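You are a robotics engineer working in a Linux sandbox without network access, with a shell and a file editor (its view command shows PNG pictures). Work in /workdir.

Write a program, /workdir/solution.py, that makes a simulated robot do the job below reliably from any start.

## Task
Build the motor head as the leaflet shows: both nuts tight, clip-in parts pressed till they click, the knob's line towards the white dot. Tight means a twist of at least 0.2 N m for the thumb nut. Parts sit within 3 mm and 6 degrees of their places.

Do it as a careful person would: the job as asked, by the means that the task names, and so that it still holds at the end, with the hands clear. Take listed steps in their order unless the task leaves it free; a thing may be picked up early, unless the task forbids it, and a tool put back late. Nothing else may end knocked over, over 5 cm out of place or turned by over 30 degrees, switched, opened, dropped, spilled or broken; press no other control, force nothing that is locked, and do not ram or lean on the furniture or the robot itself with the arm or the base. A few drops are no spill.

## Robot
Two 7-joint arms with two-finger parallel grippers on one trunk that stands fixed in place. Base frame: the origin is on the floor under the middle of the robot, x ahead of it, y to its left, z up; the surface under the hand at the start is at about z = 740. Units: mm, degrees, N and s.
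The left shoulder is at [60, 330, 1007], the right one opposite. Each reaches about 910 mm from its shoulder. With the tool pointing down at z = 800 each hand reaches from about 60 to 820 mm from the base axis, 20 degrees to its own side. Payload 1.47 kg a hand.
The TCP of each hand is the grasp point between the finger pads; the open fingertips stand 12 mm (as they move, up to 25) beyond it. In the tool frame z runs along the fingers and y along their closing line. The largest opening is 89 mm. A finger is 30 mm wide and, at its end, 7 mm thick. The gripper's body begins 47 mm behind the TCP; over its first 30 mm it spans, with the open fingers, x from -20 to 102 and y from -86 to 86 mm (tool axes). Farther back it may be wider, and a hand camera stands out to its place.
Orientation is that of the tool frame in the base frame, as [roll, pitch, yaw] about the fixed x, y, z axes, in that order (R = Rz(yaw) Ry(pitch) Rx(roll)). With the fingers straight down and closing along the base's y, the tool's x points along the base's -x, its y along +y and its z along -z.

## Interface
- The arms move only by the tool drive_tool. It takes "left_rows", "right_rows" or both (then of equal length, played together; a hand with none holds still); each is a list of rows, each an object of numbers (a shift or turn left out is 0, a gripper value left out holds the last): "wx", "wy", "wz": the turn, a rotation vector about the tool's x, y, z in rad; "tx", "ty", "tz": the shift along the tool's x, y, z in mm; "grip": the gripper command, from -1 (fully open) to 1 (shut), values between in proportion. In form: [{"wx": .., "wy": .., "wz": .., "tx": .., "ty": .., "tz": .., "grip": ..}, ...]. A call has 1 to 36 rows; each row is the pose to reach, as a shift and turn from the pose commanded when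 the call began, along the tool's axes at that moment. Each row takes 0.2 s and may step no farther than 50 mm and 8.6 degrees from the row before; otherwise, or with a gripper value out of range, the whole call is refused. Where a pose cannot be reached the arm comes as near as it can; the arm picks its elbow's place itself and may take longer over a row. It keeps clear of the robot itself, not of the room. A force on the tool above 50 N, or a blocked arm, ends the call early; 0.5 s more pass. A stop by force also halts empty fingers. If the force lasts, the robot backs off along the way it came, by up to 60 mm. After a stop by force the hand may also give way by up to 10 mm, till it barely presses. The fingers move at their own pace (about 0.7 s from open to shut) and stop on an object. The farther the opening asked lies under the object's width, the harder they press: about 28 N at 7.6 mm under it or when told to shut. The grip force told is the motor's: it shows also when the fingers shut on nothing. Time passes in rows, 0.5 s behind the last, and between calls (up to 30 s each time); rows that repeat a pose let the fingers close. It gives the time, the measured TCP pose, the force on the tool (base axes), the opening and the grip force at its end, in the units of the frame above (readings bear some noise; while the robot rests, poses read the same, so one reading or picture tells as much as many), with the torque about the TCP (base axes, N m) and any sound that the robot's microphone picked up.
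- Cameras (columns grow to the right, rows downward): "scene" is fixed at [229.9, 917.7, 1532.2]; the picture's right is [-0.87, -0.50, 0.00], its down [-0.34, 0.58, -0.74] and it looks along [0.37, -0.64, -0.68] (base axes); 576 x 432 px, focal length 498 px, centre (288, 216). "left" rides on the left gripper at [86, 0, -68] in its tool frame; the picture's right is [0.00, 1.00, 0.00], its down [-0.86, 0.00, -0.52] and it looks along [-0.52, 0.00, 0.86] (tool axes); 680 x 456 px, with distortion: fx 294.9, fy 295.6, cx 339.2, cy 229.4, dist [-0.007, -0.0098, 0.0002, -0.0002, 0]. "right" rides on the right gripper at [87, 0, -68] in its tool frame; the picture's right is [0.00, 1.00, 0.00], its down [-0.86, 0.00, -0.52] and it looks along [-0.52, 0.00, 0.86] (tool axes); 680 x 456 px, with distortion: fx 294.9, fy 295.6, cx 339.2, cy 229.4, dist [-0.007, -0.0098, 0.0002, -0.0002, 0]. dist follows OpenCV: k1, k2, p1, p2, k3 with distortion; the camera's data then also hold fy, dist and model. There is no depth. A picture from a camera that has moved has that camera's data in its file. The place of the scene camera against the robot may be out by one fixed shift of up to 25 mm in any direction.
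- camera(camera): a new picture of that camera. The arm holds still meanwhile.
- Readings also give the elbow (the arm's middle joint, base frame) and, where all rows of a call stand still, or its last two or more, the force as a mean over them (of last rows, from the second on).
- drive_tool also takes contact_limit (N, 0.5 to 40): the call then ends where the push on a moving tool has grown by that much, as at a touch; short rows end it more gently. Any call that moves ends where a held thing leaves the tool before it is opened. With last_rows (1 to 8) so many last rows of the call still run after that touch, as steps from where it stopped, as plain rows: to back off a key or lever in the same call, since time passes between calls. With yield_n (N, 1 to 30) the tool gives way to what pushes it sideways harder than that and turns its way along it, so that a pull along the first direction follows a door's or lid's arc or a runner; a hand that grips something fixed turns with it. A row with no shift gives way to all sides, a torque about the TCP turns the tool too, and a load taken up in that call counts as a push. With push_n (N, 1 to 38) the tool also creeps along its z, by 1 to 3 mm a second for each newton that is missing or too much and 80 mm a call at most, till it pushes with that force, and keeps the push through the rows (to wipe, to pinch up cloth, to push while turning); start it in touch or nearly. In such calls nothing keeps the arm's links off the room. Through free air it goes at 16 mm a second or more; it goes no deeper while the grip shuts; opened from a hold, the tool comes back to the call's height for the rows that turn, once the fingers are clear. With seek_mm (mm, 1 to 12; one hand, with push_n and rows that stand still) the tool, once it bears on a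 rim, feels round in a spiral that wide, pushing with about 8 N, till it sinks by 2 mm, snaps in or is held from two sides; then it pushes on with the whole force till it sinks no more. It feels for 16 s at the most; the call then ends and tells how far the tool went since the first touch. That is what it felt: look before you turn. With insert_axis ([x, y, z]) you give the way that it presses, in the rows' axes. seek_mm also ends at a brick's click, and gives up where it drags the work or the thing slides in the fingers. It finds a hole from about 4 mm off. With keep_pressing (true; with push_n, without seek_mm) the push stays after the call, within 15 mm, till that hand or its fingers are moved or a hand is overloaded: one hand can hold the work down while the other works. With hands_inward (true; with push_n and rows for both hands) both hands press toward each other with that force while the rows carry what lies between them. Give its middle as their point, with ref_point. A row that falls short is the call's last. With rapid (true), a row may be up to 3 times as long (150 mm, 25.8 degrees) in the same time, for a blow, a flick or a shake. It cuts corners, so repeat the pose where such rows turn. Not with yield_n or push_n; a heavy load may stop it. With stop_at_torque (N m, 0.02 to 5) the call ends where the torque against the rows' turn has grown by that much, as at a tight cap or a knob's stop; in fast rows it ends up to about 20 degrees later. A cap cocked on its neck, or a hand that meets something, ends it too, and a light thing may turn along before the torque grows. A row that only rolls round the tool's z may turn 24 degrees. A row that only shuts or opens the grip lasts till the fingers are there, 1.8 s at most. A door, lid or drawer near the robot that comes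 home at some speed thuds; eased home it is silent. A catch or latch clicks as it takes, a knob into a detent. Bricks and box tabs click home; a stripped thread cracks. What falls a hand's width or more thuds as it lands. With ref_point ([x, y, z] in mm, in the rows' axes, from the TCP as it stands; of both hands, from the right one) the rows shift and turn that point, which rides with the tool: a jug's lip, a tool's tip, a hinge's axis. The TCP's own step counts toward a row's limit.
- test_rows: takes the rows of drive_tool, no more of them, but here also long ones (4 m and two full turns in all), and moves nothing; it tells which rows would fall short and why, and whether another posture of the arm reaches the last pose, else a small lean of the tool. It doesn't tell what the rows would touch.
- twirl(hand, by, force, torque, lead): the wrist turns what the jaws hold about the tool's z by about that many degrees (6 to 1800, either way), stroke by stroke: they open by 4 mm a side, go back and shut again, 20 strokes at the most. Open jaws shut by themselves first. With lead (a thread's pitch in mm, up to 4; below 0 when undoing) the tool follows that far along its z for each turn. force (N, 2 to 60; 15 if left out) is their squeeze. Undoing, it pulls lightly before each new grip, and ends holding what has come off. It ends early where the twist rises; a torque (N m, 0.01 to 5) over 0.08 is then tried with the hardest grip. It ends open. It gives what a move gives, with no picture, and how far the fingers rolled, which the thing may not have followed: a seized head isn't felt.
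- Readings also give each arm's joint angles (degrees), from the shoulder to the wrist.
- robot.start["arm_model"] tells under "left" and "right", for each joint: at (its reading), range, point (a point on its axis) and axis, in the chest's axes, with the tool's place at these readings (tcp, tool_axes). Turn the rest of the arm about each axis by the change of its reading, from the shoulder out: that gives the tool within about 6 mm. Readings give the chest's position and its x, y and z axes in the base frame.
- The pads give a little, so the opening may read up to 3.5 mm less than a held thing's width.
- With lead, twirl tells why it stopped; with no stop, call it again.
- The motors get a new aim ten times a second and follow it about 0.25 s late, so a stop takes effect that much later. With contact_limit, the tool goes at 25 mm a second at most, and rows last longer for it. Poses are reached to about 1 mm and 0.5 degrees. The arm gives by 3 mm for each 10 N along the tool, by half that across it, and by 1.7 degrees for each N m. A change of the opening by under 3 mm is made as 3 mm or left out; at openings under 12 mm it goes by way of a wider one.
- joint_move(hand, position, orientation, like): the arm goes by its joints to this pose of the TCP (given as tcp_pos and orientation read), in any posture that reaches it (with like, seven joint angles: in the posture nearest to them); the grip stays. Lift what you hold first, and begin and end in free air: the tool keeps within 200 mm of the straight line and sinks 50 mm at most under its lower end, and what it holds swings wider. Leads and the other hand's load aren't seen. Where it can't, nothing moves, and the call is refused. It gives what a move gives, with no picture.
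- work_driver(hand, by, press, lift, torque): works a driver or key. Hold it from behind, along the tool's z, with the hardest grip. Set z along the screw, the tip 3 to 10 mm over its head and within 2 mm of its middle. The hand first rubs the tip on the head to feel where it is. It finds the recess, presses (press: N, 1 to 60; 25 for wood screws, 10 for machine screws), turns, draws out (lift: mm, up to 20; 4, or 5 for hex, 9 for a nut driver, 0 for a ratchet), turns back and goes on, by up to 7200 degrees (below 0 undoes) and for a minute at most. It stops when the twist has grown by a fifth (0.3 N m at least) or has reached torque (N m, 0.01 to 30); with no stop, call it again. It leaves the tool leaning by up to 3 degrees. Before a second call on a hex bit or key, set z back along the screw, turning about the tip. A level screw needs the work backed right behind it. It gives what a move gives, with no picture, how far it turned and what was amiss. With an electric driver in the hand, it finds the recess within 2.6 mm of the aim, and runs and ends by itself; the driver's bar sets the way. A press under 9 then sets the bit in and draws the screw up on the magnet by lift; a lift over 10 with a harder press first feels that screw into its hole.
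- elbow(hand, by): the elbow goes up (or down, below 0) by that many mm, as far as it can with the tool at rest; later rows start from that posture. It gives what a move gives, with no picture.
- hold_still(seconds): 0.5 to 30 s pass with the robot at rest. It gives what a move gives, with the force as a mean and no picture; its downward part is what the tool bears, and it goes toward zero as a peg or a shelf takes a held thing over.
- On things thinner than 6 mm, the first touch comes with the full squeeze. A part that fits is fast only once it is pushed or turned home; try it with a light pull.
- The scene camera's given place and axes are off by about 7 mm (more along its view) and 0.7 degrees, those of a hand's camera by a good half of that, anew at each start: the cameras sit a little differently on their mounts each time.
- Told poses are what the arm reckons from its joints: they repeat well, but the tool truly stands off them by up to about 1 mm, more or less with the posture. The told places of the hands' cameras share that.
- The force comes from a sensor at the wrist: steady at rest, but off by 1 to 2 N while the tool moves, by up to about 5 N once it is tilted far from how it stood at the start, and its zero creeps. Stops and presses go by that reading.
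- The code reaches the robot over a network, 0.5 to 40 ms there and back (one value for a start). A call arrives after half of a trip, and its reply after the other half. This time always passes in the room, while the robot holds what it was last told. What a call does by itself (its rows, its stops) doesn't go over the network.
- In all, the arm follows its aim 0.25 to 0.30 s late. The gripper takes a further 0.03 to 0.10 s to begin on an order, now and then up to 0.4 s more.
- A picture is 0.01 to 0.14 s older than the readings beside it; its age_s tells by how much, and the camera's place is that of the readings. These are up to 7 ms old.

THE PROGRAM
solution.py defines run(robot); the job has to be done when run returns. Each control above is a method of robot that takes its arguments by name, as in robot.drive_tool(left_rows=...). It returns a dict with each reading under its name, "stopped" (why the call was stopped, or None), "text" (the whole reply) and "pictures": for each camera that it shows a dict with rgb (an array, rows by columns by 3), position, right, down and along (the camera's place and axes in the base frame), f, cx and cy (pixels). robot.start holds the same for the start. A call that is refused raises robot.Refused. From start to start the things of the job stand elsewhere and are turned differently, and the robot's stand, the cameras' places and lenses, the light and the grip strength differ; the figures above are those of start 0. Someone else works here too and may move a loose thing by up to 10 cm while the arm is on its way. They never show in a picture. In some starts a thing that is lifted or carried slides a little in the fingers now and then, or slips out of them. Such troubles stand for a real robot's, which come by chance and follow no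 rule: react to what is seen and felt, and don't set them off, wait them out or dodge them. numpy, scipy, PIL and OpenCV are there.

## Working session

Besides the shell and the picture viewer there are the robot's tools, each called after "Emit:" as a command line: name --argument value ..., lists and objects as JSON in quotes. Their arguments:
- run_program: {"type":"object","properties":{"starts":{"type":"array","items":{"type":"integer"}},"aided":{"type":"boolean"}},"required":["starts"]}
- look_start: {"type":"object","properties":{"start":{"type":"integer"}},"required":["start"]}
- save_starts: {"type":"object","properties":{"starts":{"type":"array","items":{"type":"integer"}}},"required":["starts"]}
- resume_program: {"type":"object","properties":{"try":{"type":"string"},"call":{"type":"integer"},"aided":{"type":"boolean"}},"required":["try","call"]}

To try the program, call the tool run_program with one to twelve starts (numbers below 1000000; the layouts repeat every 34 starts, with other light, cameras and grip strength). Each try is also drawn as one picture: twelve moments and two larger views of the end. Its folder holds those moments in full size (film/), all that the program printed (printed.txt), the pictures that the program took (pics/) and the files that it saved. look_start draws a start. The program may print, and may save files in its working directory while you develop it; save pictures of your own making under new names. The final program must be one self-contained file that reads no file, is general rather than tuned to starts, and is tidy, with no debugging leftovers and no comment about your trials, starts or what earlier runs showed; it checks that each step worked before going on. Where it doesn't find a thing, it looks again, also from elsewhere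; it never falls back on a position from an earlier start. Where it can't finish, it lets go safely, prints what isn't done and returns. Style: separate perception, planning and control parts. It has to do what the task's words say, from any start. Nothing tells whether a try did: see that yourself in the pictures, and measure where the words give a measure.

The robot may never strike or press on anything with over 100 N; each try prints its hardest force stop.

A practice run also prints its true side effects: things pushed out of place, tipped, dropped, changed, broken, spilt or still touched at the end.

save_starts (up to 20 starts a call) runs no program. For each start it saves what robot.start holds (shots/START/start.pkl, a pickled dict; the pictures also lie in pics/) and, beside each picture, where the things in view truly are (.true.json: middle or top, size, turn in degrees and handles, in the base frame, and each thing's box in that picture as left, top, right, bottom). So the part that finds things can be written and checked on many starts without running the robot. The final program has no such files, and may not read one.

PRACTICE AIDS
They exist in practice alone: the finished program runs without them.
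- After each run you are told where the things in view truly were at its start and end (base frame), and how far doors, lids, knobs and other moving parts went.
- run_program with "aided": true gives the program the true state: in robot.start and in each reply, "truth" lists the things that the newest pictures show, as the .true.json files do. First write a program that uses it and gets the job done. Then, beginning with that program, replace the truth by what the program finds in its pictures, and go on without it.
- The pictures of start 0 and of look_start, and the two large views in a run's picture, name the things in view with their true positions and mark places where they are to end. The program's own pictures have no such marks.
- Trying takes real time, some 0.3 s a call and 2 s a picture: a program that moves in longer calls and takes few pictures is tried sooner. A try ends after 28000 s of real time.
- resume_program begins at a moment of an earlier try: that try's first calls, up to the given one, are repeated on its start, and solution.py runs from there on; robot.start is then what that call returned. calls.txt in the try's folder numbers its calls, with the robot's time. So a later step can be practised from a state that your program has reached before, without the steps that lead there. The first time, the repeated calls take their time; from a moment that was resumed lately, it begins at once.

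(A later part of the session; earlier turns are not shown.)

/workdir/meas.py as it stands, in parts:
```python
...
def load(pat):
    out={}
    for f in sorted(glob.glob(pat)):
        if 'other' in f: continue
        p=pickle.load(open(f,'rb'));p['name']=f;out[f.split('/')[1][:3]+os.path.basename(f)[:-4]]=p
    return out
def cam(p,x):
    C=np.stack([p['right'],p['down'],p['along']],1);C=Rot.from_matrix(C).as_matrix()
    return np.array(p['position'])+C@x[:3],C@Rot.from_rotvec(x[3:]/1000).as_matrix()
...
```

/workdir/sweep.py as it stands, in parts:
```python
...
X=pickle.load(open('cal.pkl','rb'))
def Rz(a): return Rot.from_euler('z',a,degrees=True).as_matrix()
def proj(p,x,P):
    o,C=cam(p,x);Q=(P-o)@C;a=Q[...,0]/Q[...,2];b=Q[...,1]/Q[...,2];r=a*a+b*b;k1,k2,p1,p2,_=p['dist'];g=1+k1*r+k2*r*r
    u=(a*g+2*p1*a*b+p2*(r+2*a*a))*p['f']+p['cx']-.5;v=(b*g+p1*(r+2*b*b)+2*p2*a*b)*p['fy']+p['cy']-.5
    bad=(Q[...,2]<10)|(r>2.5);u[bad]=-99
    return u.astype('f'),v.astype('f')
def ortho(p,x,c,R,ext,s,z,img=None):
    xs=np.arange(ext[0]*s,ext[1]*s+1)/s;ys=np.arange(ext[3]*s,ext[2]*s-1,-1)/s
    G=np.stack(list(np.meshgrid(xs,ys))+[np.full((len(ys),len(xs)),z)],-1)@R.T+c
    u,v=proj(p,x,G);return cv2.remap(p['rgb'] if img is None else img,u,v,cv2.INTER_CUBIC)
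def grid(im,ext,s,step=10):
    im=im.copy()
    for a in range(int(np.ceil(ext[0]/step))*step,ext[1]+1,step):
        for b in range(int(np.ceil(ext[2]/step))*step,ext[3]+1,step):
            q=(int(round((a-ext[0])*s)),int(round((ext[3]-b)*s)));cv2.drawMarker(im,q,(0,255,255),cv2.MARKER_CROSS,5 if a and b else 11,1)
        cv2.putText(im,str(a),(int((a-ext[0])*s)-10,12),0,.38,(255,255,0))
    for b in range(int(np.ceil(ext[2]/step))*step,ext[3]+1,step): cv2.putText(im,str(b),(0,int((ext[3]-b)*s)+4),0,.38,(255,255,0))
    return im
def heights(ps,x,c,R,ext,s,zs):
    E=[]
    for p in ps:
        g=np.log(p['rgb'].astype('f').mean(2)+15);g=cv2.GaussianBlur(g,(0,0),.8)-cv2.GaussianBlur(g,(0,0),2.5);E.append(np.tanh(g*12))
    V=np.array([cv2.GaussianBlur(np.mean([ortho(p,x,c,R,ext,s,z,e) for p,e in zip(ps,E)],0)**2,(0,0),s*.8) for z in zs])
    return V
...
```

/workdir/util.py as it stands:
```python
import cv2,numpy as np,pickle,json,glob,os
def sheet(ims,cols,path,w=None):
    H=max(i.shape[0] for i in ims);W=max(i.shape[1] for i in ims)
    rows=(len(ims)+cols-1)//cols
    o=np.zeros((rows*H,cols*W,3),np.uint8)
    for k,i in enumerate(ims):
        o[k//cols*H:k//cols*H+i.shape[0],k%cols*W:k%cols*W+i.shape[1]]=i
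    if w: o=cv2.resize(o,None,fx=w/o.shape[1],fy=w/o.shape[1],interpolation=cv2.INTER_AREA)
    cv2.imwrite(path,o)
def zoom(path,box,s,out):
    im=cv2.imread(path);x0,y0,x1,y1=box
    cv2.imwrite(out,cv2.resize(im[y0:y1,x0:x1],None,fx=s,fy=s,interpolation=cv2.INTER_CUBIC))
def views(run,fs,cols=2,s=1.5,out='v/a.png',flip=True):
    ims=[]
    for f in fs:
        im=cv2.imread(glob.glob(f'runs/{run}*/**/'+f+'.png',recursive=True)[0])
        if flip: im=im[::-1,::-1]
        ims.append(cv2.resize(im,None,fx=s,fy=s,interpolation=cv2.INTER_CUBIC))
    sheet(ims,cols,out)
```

View /workdir/v/a.png

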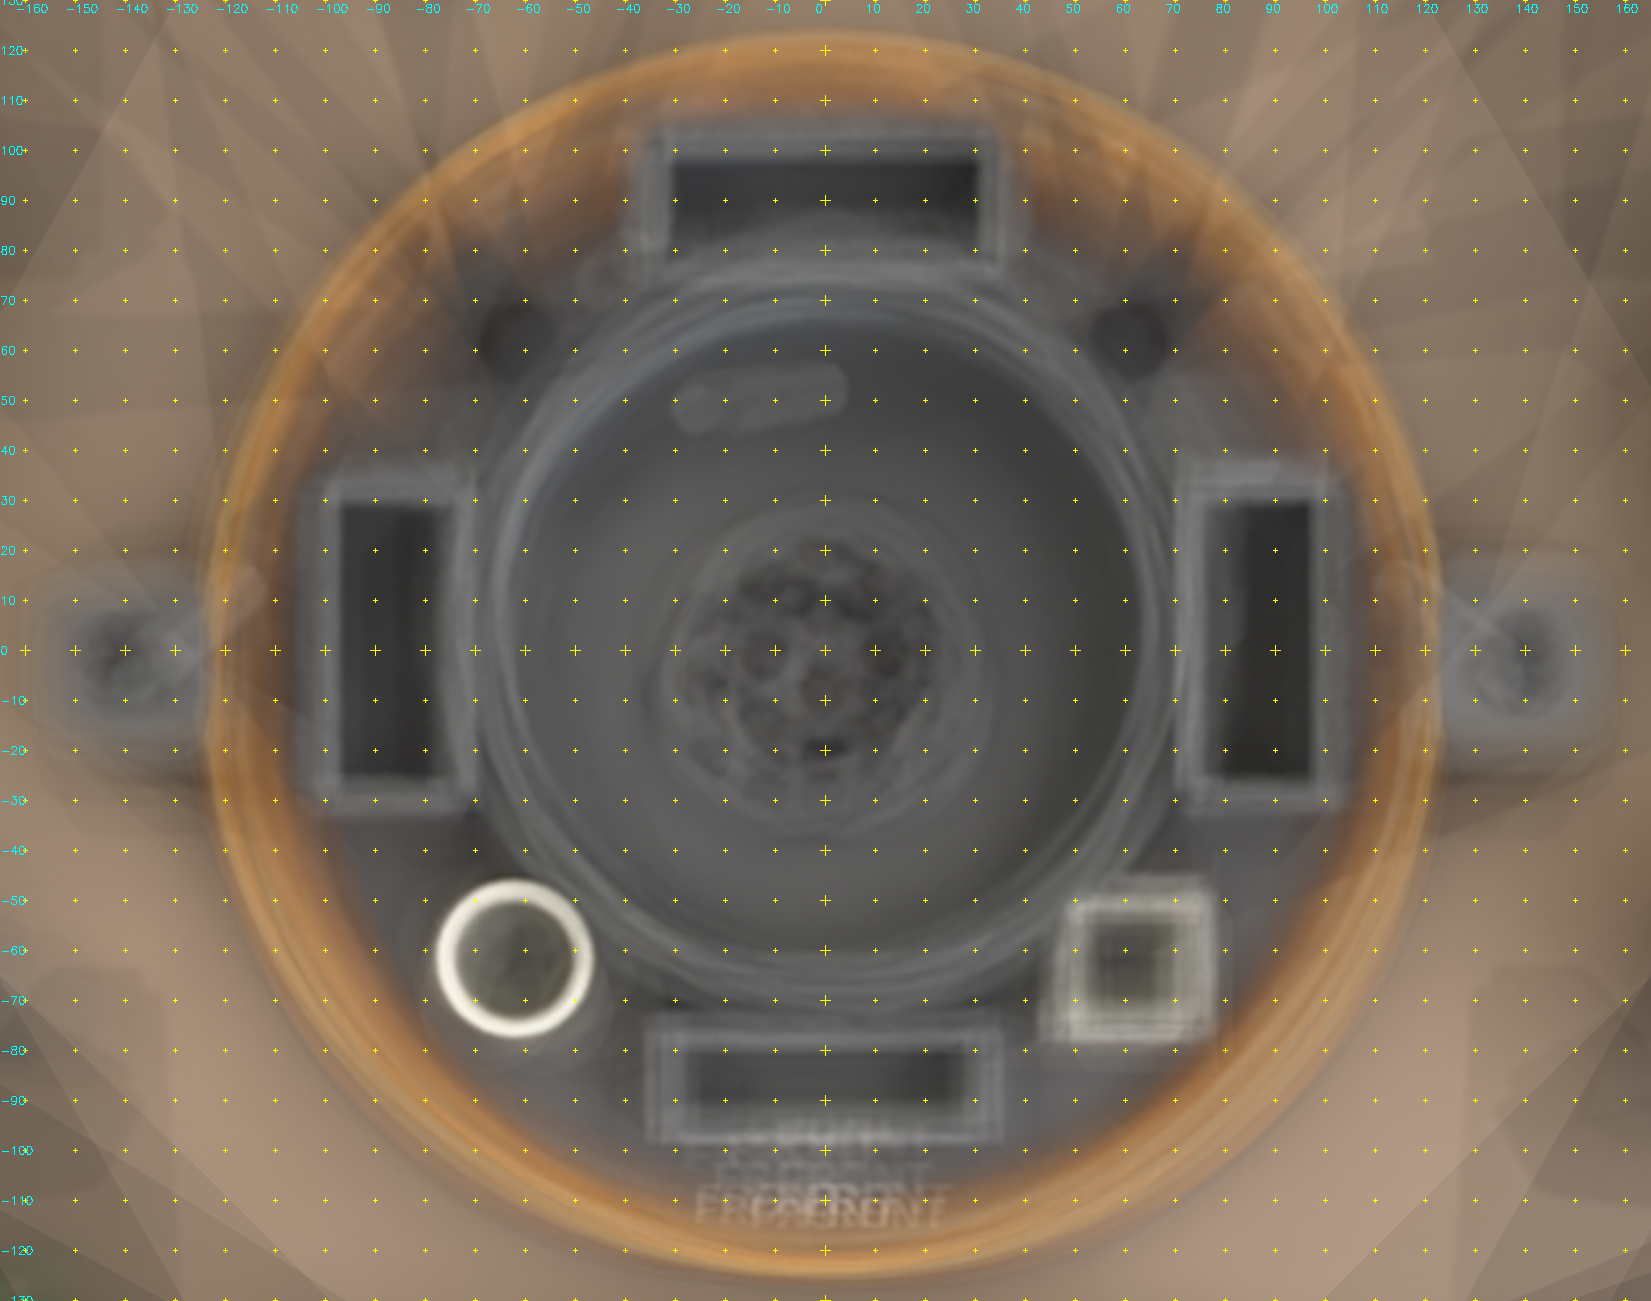

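```bash
cd /workdir; cat > /tmp/a.py <<'E'
import sys;sys.path.insert(0,'/workdir')
from sweep import *
from util import sheet
def g(im): return (255*(np.clip(im,0,255)/255)**.7).astype(np.uint8)[...,::-1]
ps=load('runs/007*/c*.pkl');x=X['16L'];c=np.array([635,493,740.]);R=Rz(-93);ext=(-110,110,-110,110)
P=[ps[f'007c{i}'] for i in (1,2,3,4,5,6,7,8)]
zs=np.arange(120,155,.5);V=heights(P,x,c,R,ext,2,zs)
for name,(a,b) in dict(rock=(-45,-50),hole=(62,62),slot=(70,0),collar=(0,-23),inner=(0,10),edge=(0,103)).items():
    i,j=int((ext[3]-b)*2),int((a-ext[0])*2);pr=V[:,max(0,i-10):i+11,j-10:j+11].max((1,2));print(name,zs[np.argsort(-pr)[:5]],pr.max())
a=grid(g(np.median([ortho(p,x,c,R,ext,5,134.) for p in P],0)),ext,5)
ps=load('runs/006*/d*.pkl');x=X['2L'];c=np.array([475,230,740.]);R=Rz(-90);ext=(-110,110,-30,30)
P=[ps[f'006d{i}'] for i in (15,16,17,18,11,12,13)]
zs=np.arange(0,40,.5);V=heights(P,x,c,R,ext,2,zs);pr=V[:,40:80,30:400].mean((1,2));print('rack',zs[np.argsort(-pr)[:5]])
b=grid(g(np.median([ortho(p,x,c,R,ext,5,zs[pr.argmax()]) for p in P],0)),ext,5)
cv2.imwrite('v/a.png',np.vstack([a,b]))
# crops
def crop(p,x,c,half,size=330):
    u,v=proj(p,x,np.array([c],float));d=np.linalg.norm(p['position']-c);h=half*295/d*1.1
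    M=np.array([[2*h/size,0,u[0]-h],[0,2*h/size,v[0]-h]],'f')
    return cv2.warpAffine(p['rgb'],M,(size,size),flags=cv2.INTER_CUBIC|cv2.WARP_INVERSE_MAP)[::-1,::-1,::-1]
pR=load('runs/008*/[mp]*.pkl');pL=load('runs/008*/q*.pkl')
ims=[]
for k in (0,1,2,3): ims.append(crop(pR[f'008p{k}'],X['16R'],[432,30,748],40))
for k in (11,12): ims.append(crop(pR[f'008p{k}'],X['16R'],[503,-319,751],26))
for k in (13,14): ims.append(crop(pR[f'008p{k}'],X['16R'],[503,-319,751],26))
for k in (8,9,10,11): ims.append(crop(pL[f'008q{k}'],X['16L'],[389,164,753],26))
for k in (1,2): ims.append(crop(pL[f'008q{k}'],X['16L'],[442,460,749],24))
ims.append(crop(pL['008q3'],X['16L'],[400,357,749],24));ims.append(crop(pR['008p1'],X['16R'],[396,-60,749],24))
for k in (16,17,18,19): ims.append(crop(pR[f'008p{k}'],X['16R'],[527,-65,749],55))
for k in (6,7,8,9): ims.append(crop(pR[f'008p{k}'],X['16R'],[450,-150,769],90))
sheet(ims,6,'v/b.png')
E
python3 /tmp/a.py
```

```text
rock [131.  131.5 130.5 132.  132.5] 0.82340103
hole [131.  130.5 131.5 130.  132. ] 0.9950882
slot [131.5 131.  132.  132.5 130.5] 0.73804915
collar [148.  147.5 148.5 147.  149. ] 0.9307027
inner [132.  131.5 132.5 133.  133.5] 0.96224827
edge [130.5 130.  131.  129.5 132.5] 0.43662688
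rack [21.5 22.  21.  22.5 20.5]
```

View /workdir/v/a.png

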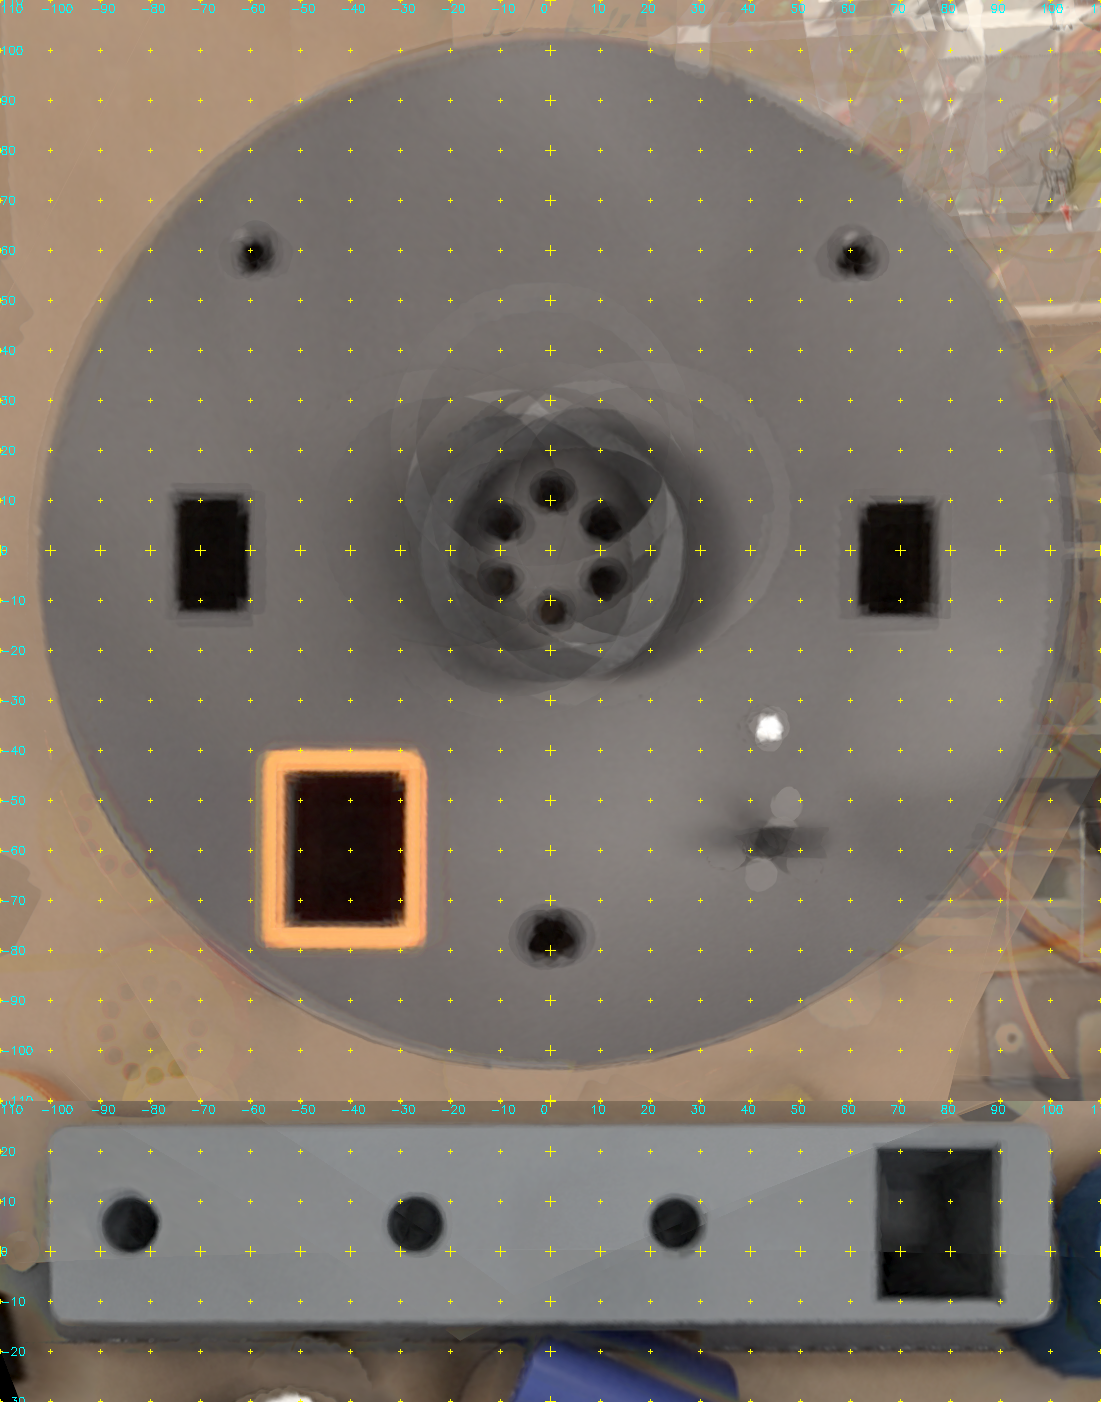

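View /workdir/v/b.png

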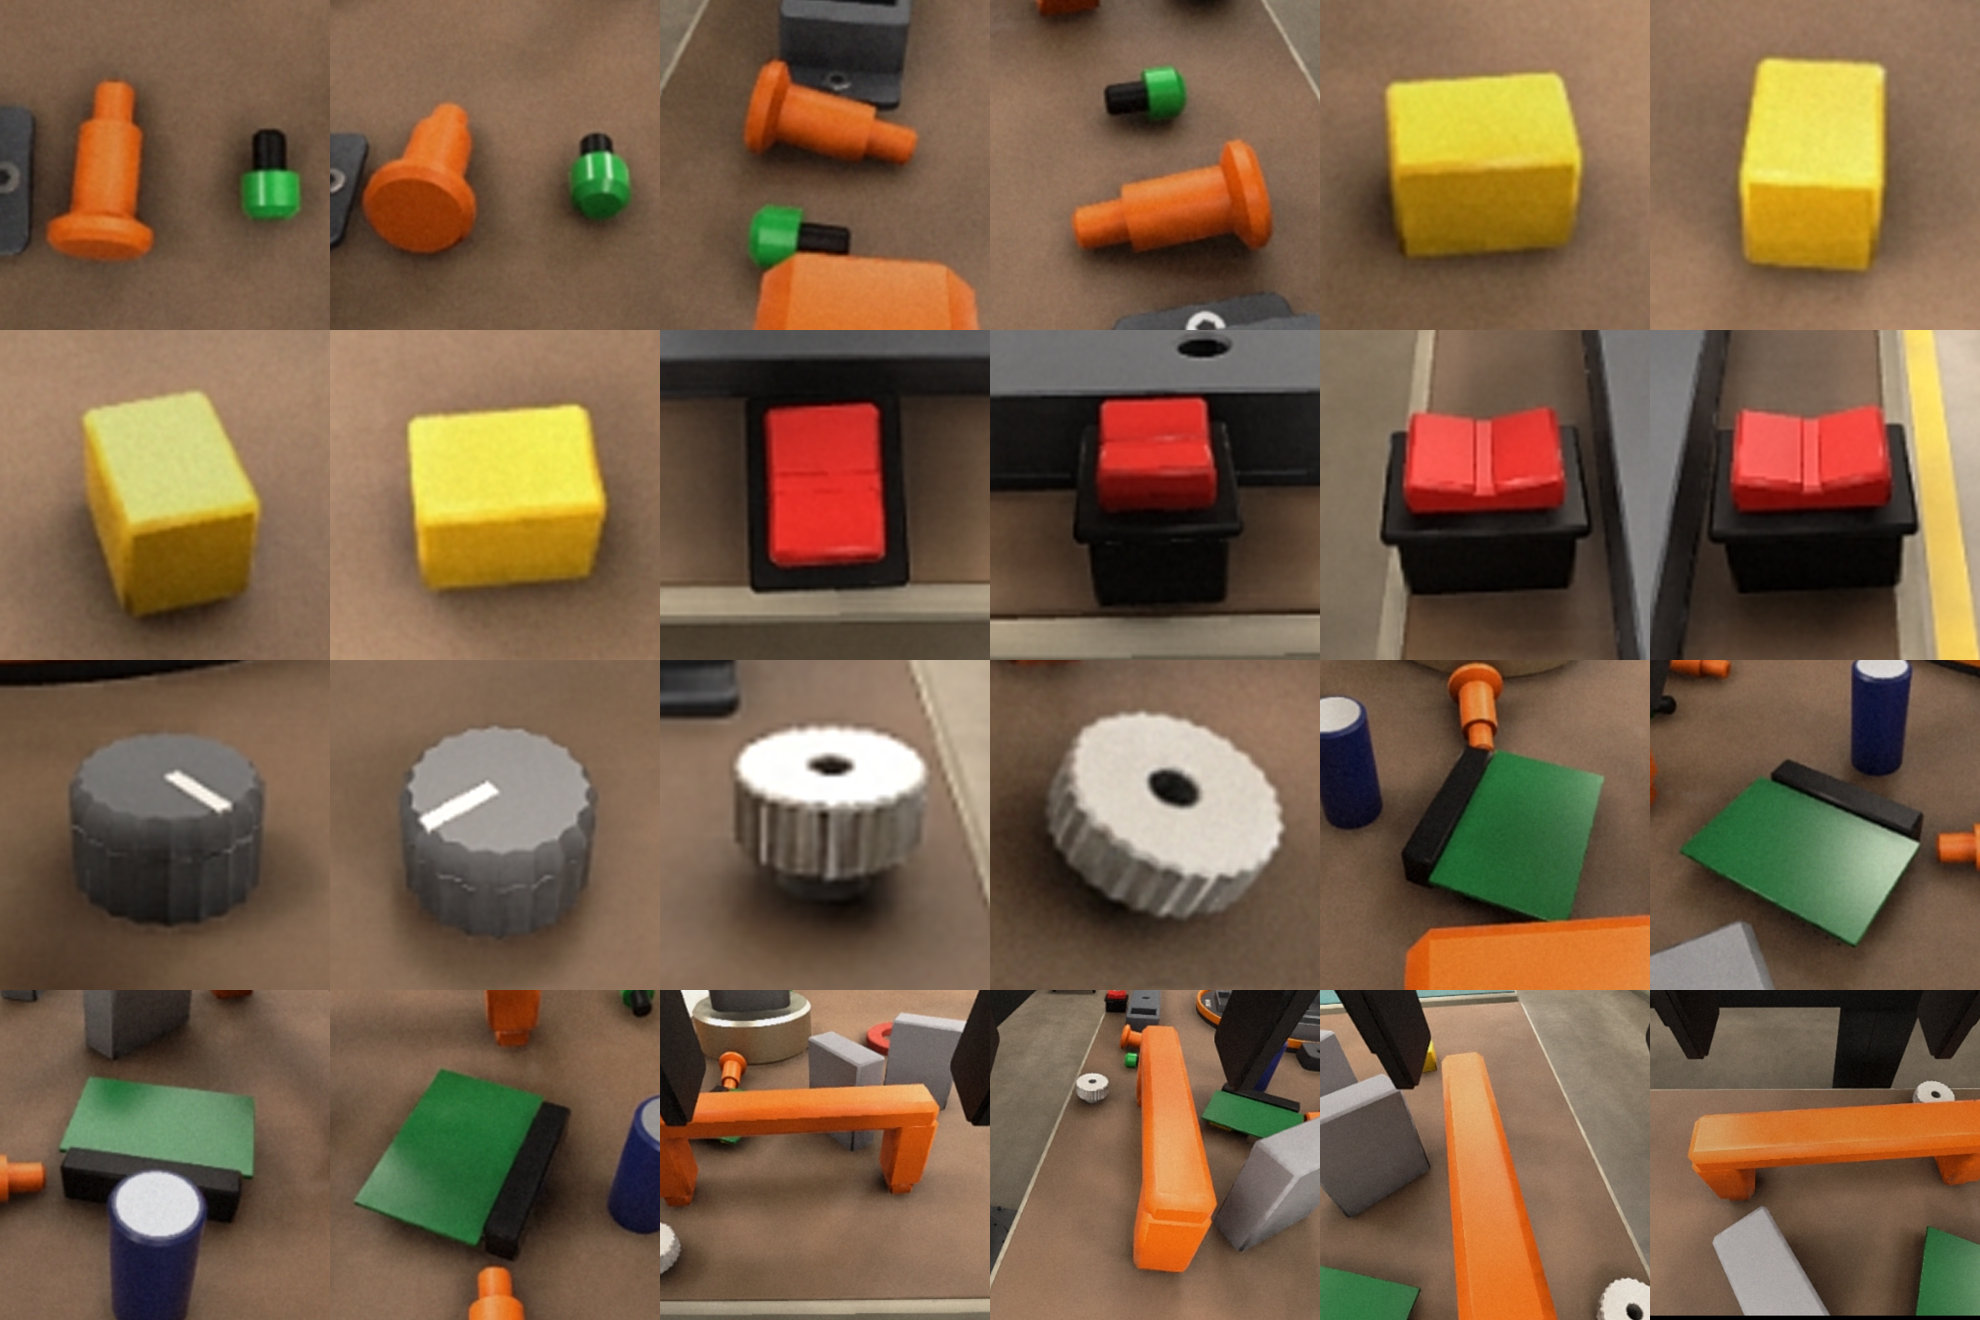

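```bash
mkdir -p /workdir/src; cd /workdir; cat > src/10_geometry.py <<'E'
"""Builds the motor head of the leaflet with a two-armed robot.

Parts of this file: geometry, the catalogue of parts, perception, planning, control and the job.
Lengths are in mm, angles in degrees, forces in N; a pose is a 4 x 4 matrix.
"""
import itertools
from dataclasses import dataclass, field

import cv2
import numpy as np
from scipy import ndimage
from scipy.spatial.transform import Rotation

# ======================================================================================
# Geometry
# ======================================================================================

X, Y, Z = np.eye(3)


def pose(rotation=np.eye(3), position=(0, 0, 0)):
    matrix = np.eye(4)
    matrix[:3, :3], matrix[:3, 3] = rotation, position
    return matrix


def shift(x=0.0, y=0.0, z=0.0):
    return pose(position=(x, y, z))


def turn(axis, degrees):
    return pose(cv2.Rodrigues(np.radians(degrees) * np.asarray(axis, float))[0])


def inverse(matrix):
    return pose(matrix[:3, :3].T, -matrix[:3, :3].T @ matrix[:3, 3])


def moved(matrix, points):
    return np.asarray(points) @ matrix[:3, :3].T + matrix[:3, 3]


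def unit(vectors):
    return vectors / np.maximum(np.linalg.norm(vectors, axis=-1, keepdims=True), 1e-9)


def dot(a, b):
    return (a * b).sum(-1)


def rotation_vector(matrix):
    return Rotation.from_matrix(matrix[:3, :3]).as_rotvec()


def angle_between(a, b):
    cosine = (np.trace(a[:3, :3].T @ b[:3, :3]) - 1) / 2
    return float(np.degrees(np.arccos(np.clip(cosine, -1, 1))))


def distance(a, b):
    return float(np.linalg.norm(a[:3, 3] - b[:3, 3]))


def lean(matrix):
    """Angle between the pose's z axis and the vertical."""
    return float(np.degrees(np.arccos(np.clip(matrix[2, 2], -1, 1))))


def heading(vector):
    return float(np.degrees(np.arctan2(vector[1], vector[0])))


def between(a, b, share):
    """The pose a given share of the way from a to b."""
    spin = cv2.Rodrigues(rotation_vector(inverse(a) @ b) * share)[0]
    return pose(a[:3, :3] @ spin, a[:3, 3] + share * (b[:3, 3] - a[:3, 3]))


def twisted(matrix, twist, centre):
    """The pose after a small shift and a turn (rad) about a centre, both in the outer frame."""
    spin = cv2.Rodrigues(np.asarray(twist[3:], float))[0]
    return pose(spin, centre + twist[:3] - spin @ centre) @ matrix


class Solid:
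    """An upright box or cylinder, which may be hollow. One of no height is a mark on a face."""

    def __init__(self, size, z, colour, at=(0, 0), hole=None, bevel=0.0, edges=True):
        self.round = np.isscalar(size)
        self.half = np.append(np.broadcast_to(size, 2), z[1] - z[0]) / 2
        self.centre = np.array([at[0], at[1], (z[0] + z[1]) / 2], float)
        self.hole = None if hole is None else np.broadcast_to(hole, 2) / 2
        self.colour, self.bevel, self.edges = colour, bevel, edges
        self.flat = z[1] == z[0]

    def _across(self, local, half):
        """Signed distance from an outline of this solid's kind, seen along z."""
        if self.round:
            return np.hypot(local[..., 0], local[..., 1]) - half[0]
        a, b = np.abs(local[..., 0]) - half[0], np.abs(local[..., 1]) - half[1]
        return np.hypot(np.maximum(a, 0), np.maximum(b, 0)) + np.minimum(np.maximum(a, b), 0)

    def clearance(self, points):
        local = points - self.centre
        side = self._across(local, self.half)
        if self.hole is not None:
            side = np.maximum(side, -self._across(local, self.hole))
        end = np.abs(local[..., 2]) - self.half[2]
        return np.hypot(np.maximum(side, 0), np.maximum(end, 0)) + np.minimum(np.maximum(side, end), 0)

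    def _span(self, start, ray, half):
        """Where rays enter and leave the endless prism over an outline."""
        if self.round:
            a = ray[:, 0] ** 2 + ray[:, 1] ** 2 + 1e-12
            b = (start[..., 0] * ray[:, 0] + start[..., 1] * ray[:, 1]) / a
            square = b * b - (start[..., 0] ** 2 + start[..., 1] ** 2 - half[0] ** 2) / a
            root = np.sqrt(np.maximum(square, 0))
            return -b - root, -b + root
        middle, reach = -start[..., :2] / ray[:, :2], half[:2] / np.abs(ray[:, :2])
        return (middle - reach).max(1), (middle + reach).min(1)

    def hit(self, start, ray):
        """How far rays go till they meet this solid (inf where they miss it)."""
        start = start - self.centre
        near, far = self._span(start, ray, self.half)
        middle, reach = -start[..., 2] / ray[:, 2], max(self.half[2], 0.02) / np.abs(ray[:, 2])
        near = np.maximum(np.maximum(near, middle - reach), 0)
        far = np.minimum(far, middle + reach)
        if self.hole is not None:
            into, out = self._span(start, ray, self.hole)
            near = np.where((into <= near) & (near < out), out, near)
        return np.where(near < far, near, np.inf)

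    def _outline(self, half, spacing):
        """Points along an outline, with their outward normals."""
        if self.round:
            count = max(12, int(2 * np.pi * half[0] / spacing))
            angles = (np.arange(count) + 0.5) * 2 * np.pi / count
            normals = np.stack([np.cos(angles), np.sin(angles), 0 * angles], 1)
            return normals * half[0], normals
        points, normals = [], []
        for normal, along, out, length in ((X, Y, half[0], half[1]), (Y, X, half[1], half[0])):
            for sign, step in itertools.product((1, -1), spread(length, spacing)):
                points.append(sign * out * normal + step * along)
                normals.append(sign * normal)
        return np.array(points), np.array(normals)

    def edge_samples(self, spacing):
        """Rows of (point on the edge's core, the normals of its two faces, rounding radius)."""
        rows = []

        def add(points, first, second, radius):
            points, first, second = np.broadcast_arrays(points + self.centre, first, second)
            rows.append(np.c_[points, first, second, np.full(len(points), radius)])

        core = self.half - self.bevel
        points, normals = self._outline(core, spacing)
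        for up in (1,) if self.flat else (1, -1):
            add(points + up * core[2] * Z, up * Z, normals, self.bevel)
            if self.hole is not None:
                inner, outward = self._outline(self.hole, spacing)
                add(inner + up * self.half[2] * Z, up * Z, -outward, 0.0)
        if not self.round and self.half[2] > 2:
            heights = spread(core[2], spacing)[:, None] * Z
            for a, b in itertools.product((1, -1), repeat=2):
                add(heights + core * (a, b, 0), a * X, b * Y, self.bevel)
        return np.vstack(rows)

    def surface_samples(self, spacing):
        """Points spread over the faces, and their normals."""
        points, normals = [], []
        outlines = [(self.half, 1)] + ([(self.hole, -1)] if self.hole is not None else [])
        for half, sign in [] if self.flat else outlines:
            ring, outward = self._outline(half, spacing)
            for height in spread(self.half[2], spacing):
                points.append(ring + height * Z)
                normals.append(sign * outward)
        face = np.array([(x, y, 0) for x in spread(self.half[0], spacing) for y in spread(self.half[1], spacing)])
        if self.hole is not None:
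            face = np.vstack([face[self._across(face, self.hole) > 0.5],
                              self._outline((self.hole + self.half[:2]) / 2, 2 * spacing)[0]])
        face = face[self._across(face, self.half) < 0]
        for up in (1,) if self.flat else (1, -1):
            points.append(face + up * self.half[2] * Z)
            normals.append(np.tile(up * Z, (len(face), 1)))
        return np.vstack(points) + self.centre, np.vstack(normals)

    def hull_points(self):
        """Corners of the solid's convex hull."""
        if self.round:
            angles = np.arange(24) * np.pi / 12
            ring = np.stack([np.cos(angles), np.sin(angles), 0 * angles], 1) * self.half[0]
        else:
            ring = np.array([(1, 1, 0), (1, -1, 0), (-1, -1, 0), (-1, 1, 0)]) * self.half
        return np.vstack([ring + self.half[2] * Z, ring - self.half[2] * Z]) + self.centre


def spread(half, spacing):
    """Evenly spread values between -half and half."""
    count = max(1, int(round(2 * half / spacing)))
    return (np.arange(count) + 0.5) * 2 * half / count - half


class Shape:
    """A rigid union of solids, with points sampled on its edges and faces."""

    def __init__(self, solids, spacing=3.0):
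        self.solids = solids
        self.bulk = [s for s in solids if not s.flat]
        self.hull = np.vstack([s.hull_points() for s in solids])
        self.low, self.high = self.hull.min(0), self.hull.max(0)
        self.centre = (self.low + self.high) / 2
        self.radius = float(np.linalg.norm(self.hull - self.centre, axis=1).max())
        edges, faces = [], []
        for index, solid in enumerate(solids):
            others = [s for s in self.bulk if s is not solid]
            if solid.edges:
                rows = solid.edge_samples(spacing)
                first, second = rows[:, 3:6], rows[:, 6:9]
                corner = rows[:, :3] + rows[:, 9:] * (first + second)
                bare = self._outside(others, corner + 0.3 * (first - second))
                if not solid.flat:
                    bare &= self._outside(others, corner + 0.3 * (second - first))
                edges.append(np.c_[rows, np.full(len(rows), index)][bare])
            points, normals = solid.surface_samples(spacing)
            marks = [s for s in solids[index + 1:] if s.flat]
            bare = self._outside(others, points + 0.2 * normals) & self._outside(marks, points, 0.05)
            faces.append(np.c_[points, normals, np.full(len(points), index)][bare])
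        self.edges = np.vstack(edges) if edges else np.zeros((0, 11))
        faces = np.vstack(faces)
        self.points, self.normals, self.owner = faces[:, :3], faces[:, 3:6], faces[:, 6].astype(int)
        self.spacing = spacing

    @staticmethod
    def _outside(solids, points, margin=0.0):
        free = np.ones(len(points), bool)
        for solid in solids:
            free &= solid.clearance(points) > margin
        return free

    def clearance(self, points):
        return np.min([solid.clearance(points) for solid in self.bulk], 0)

    def hit(self, start, ray):
        ray = np.where(np.abs(ray) < 1e-9, 1e-9, ray)
        return np.min([solid.hit(start, ray) for solid in self.bulk], 0)

    def contours(self, eye):
        """The edges that face an eye: points, tangents, outward normals, solid indices, outline flags."""
        core, first, second = self.edges[:, :3], self.edges[:, 3:6], self.edges[:, 6:9]
        radius, owner = self.edges[:, 9:10], self.edges[:, 10].astype(int)
        sight, tangent, middle = unit(eye - core), np.cross(first, second), unit(first + second)
        mark = np.array([s.flat for s in self.solids])[owner]
        front, other = dot(first, sight) > 0, dot(second, sight) > 0
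        outline = (front != other) & ~mark
        grazing = unit(np.cross(tangent, sight))
        grazing *= np.sign(dot(grazing, middle))[:, None]
        normal = np.where(outline[:, None], grazing, middle)
        keep = (front | (other & ~mark)) & (np.abs(dot(tangent, sight)) < 0.95)
        parts = [[a[keep] for a in (core + radius * normal, tangent, normal, owner, outline)]]
        for index, solid in enumerate(self.solids):
            towards = (eye - solid.centre) * (1, 1, 0)
            span = np.linalg.norm(towards)
            if solid.round and solid.edges and solid.half[2] > 1.5 and span > 1.2 * solid.half[0]:
                heights = spread(solid.half[2] - solid.bevel, self.spacing)[:, None] * Z
                for sign in (1, -1):
                    side = turn(Z, sign * np.degrees(np.arccos(solid.half[0] / span)))[:3, :3] @ towards / span
                    count = len(heights)
                    parts.append([solid.centre + heights + side * solid.half[0], np.tile(Z, (count, 1)),
                                  np.tile(side, (count, 1)), np.full(count, index), np.ones(count, bool)])
        return [np.concatenate(column) for column in zip(*parts)]
E
cat > mfit.py <<'E'
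"""dev: parametric fit of shapes to pictures"""
exec(open('/workdir/src/10_geometry.py').read())
from sweep import load,cam,proj,pickle,glob
import sweep
from util import sheet
CAL=sweep.X
class V:
    def __init__(s,p,x):
        s.p,s.x=p,x;s.eye=cam(p,x)[0];s.img=cv2.GaussianBlur(p['rgb'].astype('f'),(0,0),.6)
    def pr(s,P): return np.stack(proj(s.p,s.x,np.array(P,float)),-1).astype(float)
def samples(sh,T,v):
    e=moved(inverse(T),v.eye);P,t,n,own,out=sh.contours(e)
    st=P+.3*n;vis=~np.isfinite(sh.hit(st,unit(e-st)))
    W=moved(T,P);uv=v.pr(W);d=unit(v.pr(W+t@T[:3,:3].T*.3)-uv);nn=np.c_[-d[:,1],d[:,0]]
    vis&=(uv[:,0]>6)&(uv[:,0]<673)&(uv[:,1]>6)&(uv[:,1]<449)&(W[:,2]>739)
    return uv,nn,vis,out,own
def search(v,uv,nn,sig):
    S=np.arange(-7,7.01,.5);Q=(uv[:,None]+S[None,:,None]*nn[:,None]).astype('f')
    I=cv2.remap(v.img,Q[...,0],Q[...,1],cv2.INTER_LINEAR);g=np.linalg.norm(I[:,2:]-I[:,:-2],axis=2);S=S[1:-1]
    pk=(g[:,1:-1]>=g[:,2:])&(g[:,1:-1]>g[:,:-2]);sc=np.sqrt(g[:,1:-1])*pk*np.exp(-.5*(S[1:-1]/sig)**2);k=sc.argmax(1)+1;i=np.arange(len(k))
    a,b,c=g[i,k-1],g[i,k],g[i,k+1];return S[k]+.25*(a-c)/np.minimum(a-2*b+c,-1e-6),np.clip((b-4)/20,0,1)*(sc.max(1)>0)
def fit(name,build,par,inst,fixed=(),sigs=(2.5,2,1.5,1,1,1),spacing=2.):
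    """build(**par)->solids ; inst: list of (posefn(x,y,yaw,par), [x,y,yaw], views)"""
    keys=[k for k in par if k not in fixed];par=dict(par);inst=[(f,np.array(q,float),vs) for f,q,vs in inst]
    global spread
    for sig in sigs:
        sh=Shape(build(**par),spacing);alts=[]
        for k in keys:
            for e in (1e-2,-1e-2,3e-3,-3e-3):
                p2={**par,k:par[k]+e};s2=Shape(build(**p2),spacing)
                if s2.edges.shape==sh.edges.shape: break
            alts.append((s2,p2,e))
        n=len(keys)+3*len(inst);H=np.eye(n)*.3;b=np.zeros(n);rs=[]
        for ii,(f,q,vs) in enumerate(inst):
            for v in vs:
                uv,nn,vis,out,own=samples(sh,f(*q,par),v)
                if vis.sum()<5: continue
                r,w=search(v,uv[vis],nn[vis],sig);J=np.zeros((vis.sum(),n));ok=True
                def col(s2,T,e):
                    P=s2.contours(moved(inverse(T),v.eye))[0]
                    if len(P)!=len(uv): return None
                    c=(dot(v.pr(moved(T,P))-uv,nn)/e)[vis];return np.where(abs(c)<20,c,0)
                cols=[col(s2,f(*q,p2),e) for s2,p2,e in alts]+[col(sh,f(*(q+np.eye(3)[a]*1e-2),par),1e-2) for a in range(3)]
                if any(c is None for c in cols): continue
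                J[:,:len(keys)]=np.array(cols[:-3]).T if keys else 0;J[:,len(keys)+3*ii:len(keys)+3*ii+3]=np.array(cols[-3:]).T
                w=w/(1+(r/(sig*.6))**2)*np.where(out[vis],1,.5);H+=J.T@(J*w[:,None]);b+=J.T@(w*r);rs.append(r[w>.1])
        d=np.linalg.solve(H,b)
        for k,e in zip(keys,d): par[k]+=e
        for ii,(f,q,vs) in enumerate(inst): q+=d[len(keys)+3*ii:][:3]
    print(name,' '.join(f'{k}={par[k]:.1f}' for k in keys),'| poses',[q.round(1).tolist() for _,q,_ in inst],'res %.2f'%np.median(abs(np.concatenate(rs))))
    return Shape(build(**par),spacing),[(f(*q,par),vs) for f,q,vs in inst]
def draw(sh,T,v,size=330):
    uv,nn,vis,out,own=samples(sh,T,v);lo,hi=uv.min(0),uv.max(0);c=(lo+hi)/2;h=min((hi-lo).max()*.58,340)
    M=np.array([[2*h/size,0,c[0]-h],[0,2*h/size,c[1]-h]],'f');im=cv2.warpAffine(v.p['rgb'],M,(size,size),flags=cv2.INTER_CUBIC|cv2.WARP_INVERSE_MAP)[...,::-1].copy()
    for p in (uv[vis]-c+h)*size/2/h: cv2.circle(im,(int(p[0]*8),int(p[1]*8)),6,(255,255,0),-1,cv2.LINE_AA,3)
    return im[::-1,::-1]
def vs(pat,c): return {k[3:]:V(p,CAL[c]) for k,p in load(pat).items()}
up=lambda x,y,a,p:shift(x,y,740)@turn(Z,a)
def lying(Rm,build):
    def f(x,y,a,p):
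        R=Rm(p) if callable(Rm) else Rm
        pts=np.vstack([s.hull_points() for s in build(**p)]);c=(pts.min(0)+pts.max(0))/2;T=R@shift(*-c)
        return shift(x,y,740-moved(T,pts)[:,2].min())@turn(Z,a)@T
    return f
E
cat > /tmp/a.py <<'E'
import sys;sys.path.insert(0,'/workdir')
from mfit import *
D=vs('runs/006*/d*.pkl','2L');C=vs('runs/007*/c*.pkl','16L');S=Solid
def deck(R,zr,ri,fl,zo,wo,wi,zw,bo,bi,zb,sx,sw,sl,si,sj,zs,fy,fw,fl2,fi,fj,zf,by,bw,bl,bi2,bj,zb2,cx,co,ci,zc,qx,qo,qi,zq,ex,ez,eh,ew,eo,tx,td,tz,ud,uz):
    o=[S(R,(0,zo),'k'),S(R,(zo,zr),'o',hole=ri),S(ri,(zo,fl),'k',edges=False),S(wo,(fl,zw),'k',hole=wi),S(bo,(fl,zb),'k',hole=bi),
       S((fw,fl2),(fl,zf),'k',(0,fy),(fi,fj)),S((bw,bl),(fl,zb2),'k',(0,by),(bi2,bj)),S(co,(fl,zc),'w',(-cx,-cx),ci),S((qo,qo),(fl,zq),'w',(qx,-qx),(qi,qi))]
    for g in(1,-1): o+=[S((sw,sl),(fl,zs),'k',(g*sx,0),(si,sj)),S((eo-124,ew),(0,ez),'k',(g*(eo+124)/2,0),bevel=1.),S(eh,(ez,ez),'k',(g*ex,0)),S(td,(fl,tz),'k',(g*tx,tx)),S(ud,(tz,uz),'w',(g*tx,tx))]
    return o
par=dict(R=247,zr=16,ri=239,fl=8,zo=8,wo=139,wi=132,zw=30,bo=54,bi=48,zb=14,sx=87,sw=29,sl=63,si=23,sj=57,zs=26,fy=-86,fw=68,fl2=23,fi=62,fj=17,zf=18,by=88,bw=70,bl=27,bi2=64,bj=21,zb2=26,cx=62,co=30,ci=23.5,zc=22,qx=62,qo=29,qi=23,zq=18,ex=140,ez=16,eh=11,ew=34,eo=160,tx=62,td=14,tz=138,ud=6,uz=156)
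sh,I=fit('deck',deck,par,[(up,[656,230,-90],[D[k] for k in('d1','d2','d3','d4','d5','d6','d7','d8','d9','d10','d11','d12','d13','d14')])],fixed=('fl','zo'),spacing=4)
ims=[draw(sh,I[0][0],D[k],660) for k in('d7','d4')]
def cover(R,z1,z2,rt,zt,co,ci,zc,hx,hd,sx,sw,sl,rx,ry,rw,rl,ow,ol,ly,ld,kx,ky,kd,kz,dy,dd):
    o=[S(R,(0,z1),'k'),S(R,(z1,z2),'o'),S(rt,(zt-1,zt),'k'),S(rt,(z2,zt-1),'k',edges=False),S(co,(zt,zc),'k',hole=ci),S((ow,ol),(zt,zt),'o',(rx,ry),(rw,rl)),S(ld,(zt,zt),'k',(0,ly)),S(kd,(zt,kz),'w',(kx,ky)),S(dd,(zt,zt),'w',(kx,dy))]
    for g in(1,-1): o+=[S(hd,(zt,zt),'k',(g*hx,hx)),S((sw,sl),(zt,zt),'k',(g*sx,0))]
    return o
par=dict(R=236,z1=6,z2=18,rt=208,zt=131,co=52,ci=44,zc=148,hx=61,hd=8,sx=70,sw=15,sl=23,rx=-42,ry=-60,rw=23,rl=30,ow=33,ol=40,ly=-78,ld=11,kx=44,ky=-58,kd=6,kz=142,dy=-36,dd=6)
sh,I=fit('cover',cover,par,[(up,[635,493,-93],list(C.values()))],spacing=2.5)
ims+=[draw(sh,I[0][0],C['c7'],660)]
def rack(L,W,H,a,b,c,d,e,px,pw,pl): return [S((L,W),(0,H),'g',bevel=1.),S(d,(H,H),'k',(a,0)),S(d,(H,H),'k',(b,0)),S(e,(H,H),'k',(c,0)),S((pw,pl),(H,H),'k',(px,0))]
fit('rack',rack,dict(L=200,W=40,H=22,a=-84,b=-27,c=25,d=11,e=10,px=77,pw=23,pl=30),[(up,[480,230,-90],[D[k] for k in('d11','d12','d13','d15','d16','d17','d18')])])
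sheet(ims,3,'v/a.png')
E
time python3 /tmp/a.py
```

```text
Traceback (most recent call last):
  File "/tmp/a.py", line 10, in <module>
    sh,I=fit('deck',deck,par,[(up,[656,230,-90],[D[k] for k in('d1','d2','d3','d4','d5','d6','d7','d8','d9','d10','d11','d12','d13','d14')])],fixed=('fl','zo'),spacing=4)
         ~~~^^^^^^^^^^^^^^^^^^^^^^^^^^^^^^^^^^^^^^^^^^^^^^^^^^^^^^^^^^^^^^^^^^^^^^^^^^^^^^^^^^^^^^^^^^^^^^^^^^^^^^^^^^^^^^^^^^^^^^^^^^^^^^^^^^^^^^^^^^^^^^^^^^^^^^^^^^^^^^
  File "/workdir/mfit.py", line 50, in fit
    print(name,' '.join(f'{k}={par[k]:.1f}' for k in keys),'| poses',[q.round(1).tolist() for _,q,_ in inst],'res %.2f'%np.median(abs(np.concatenate(rs))))
                                                                                                                                      ~~~~~~~~~~~~~~^^^^
ValueError: need at least one array to concatenate

real	0m16.421s
user	0m16.272s
sys	0m0.204s
```

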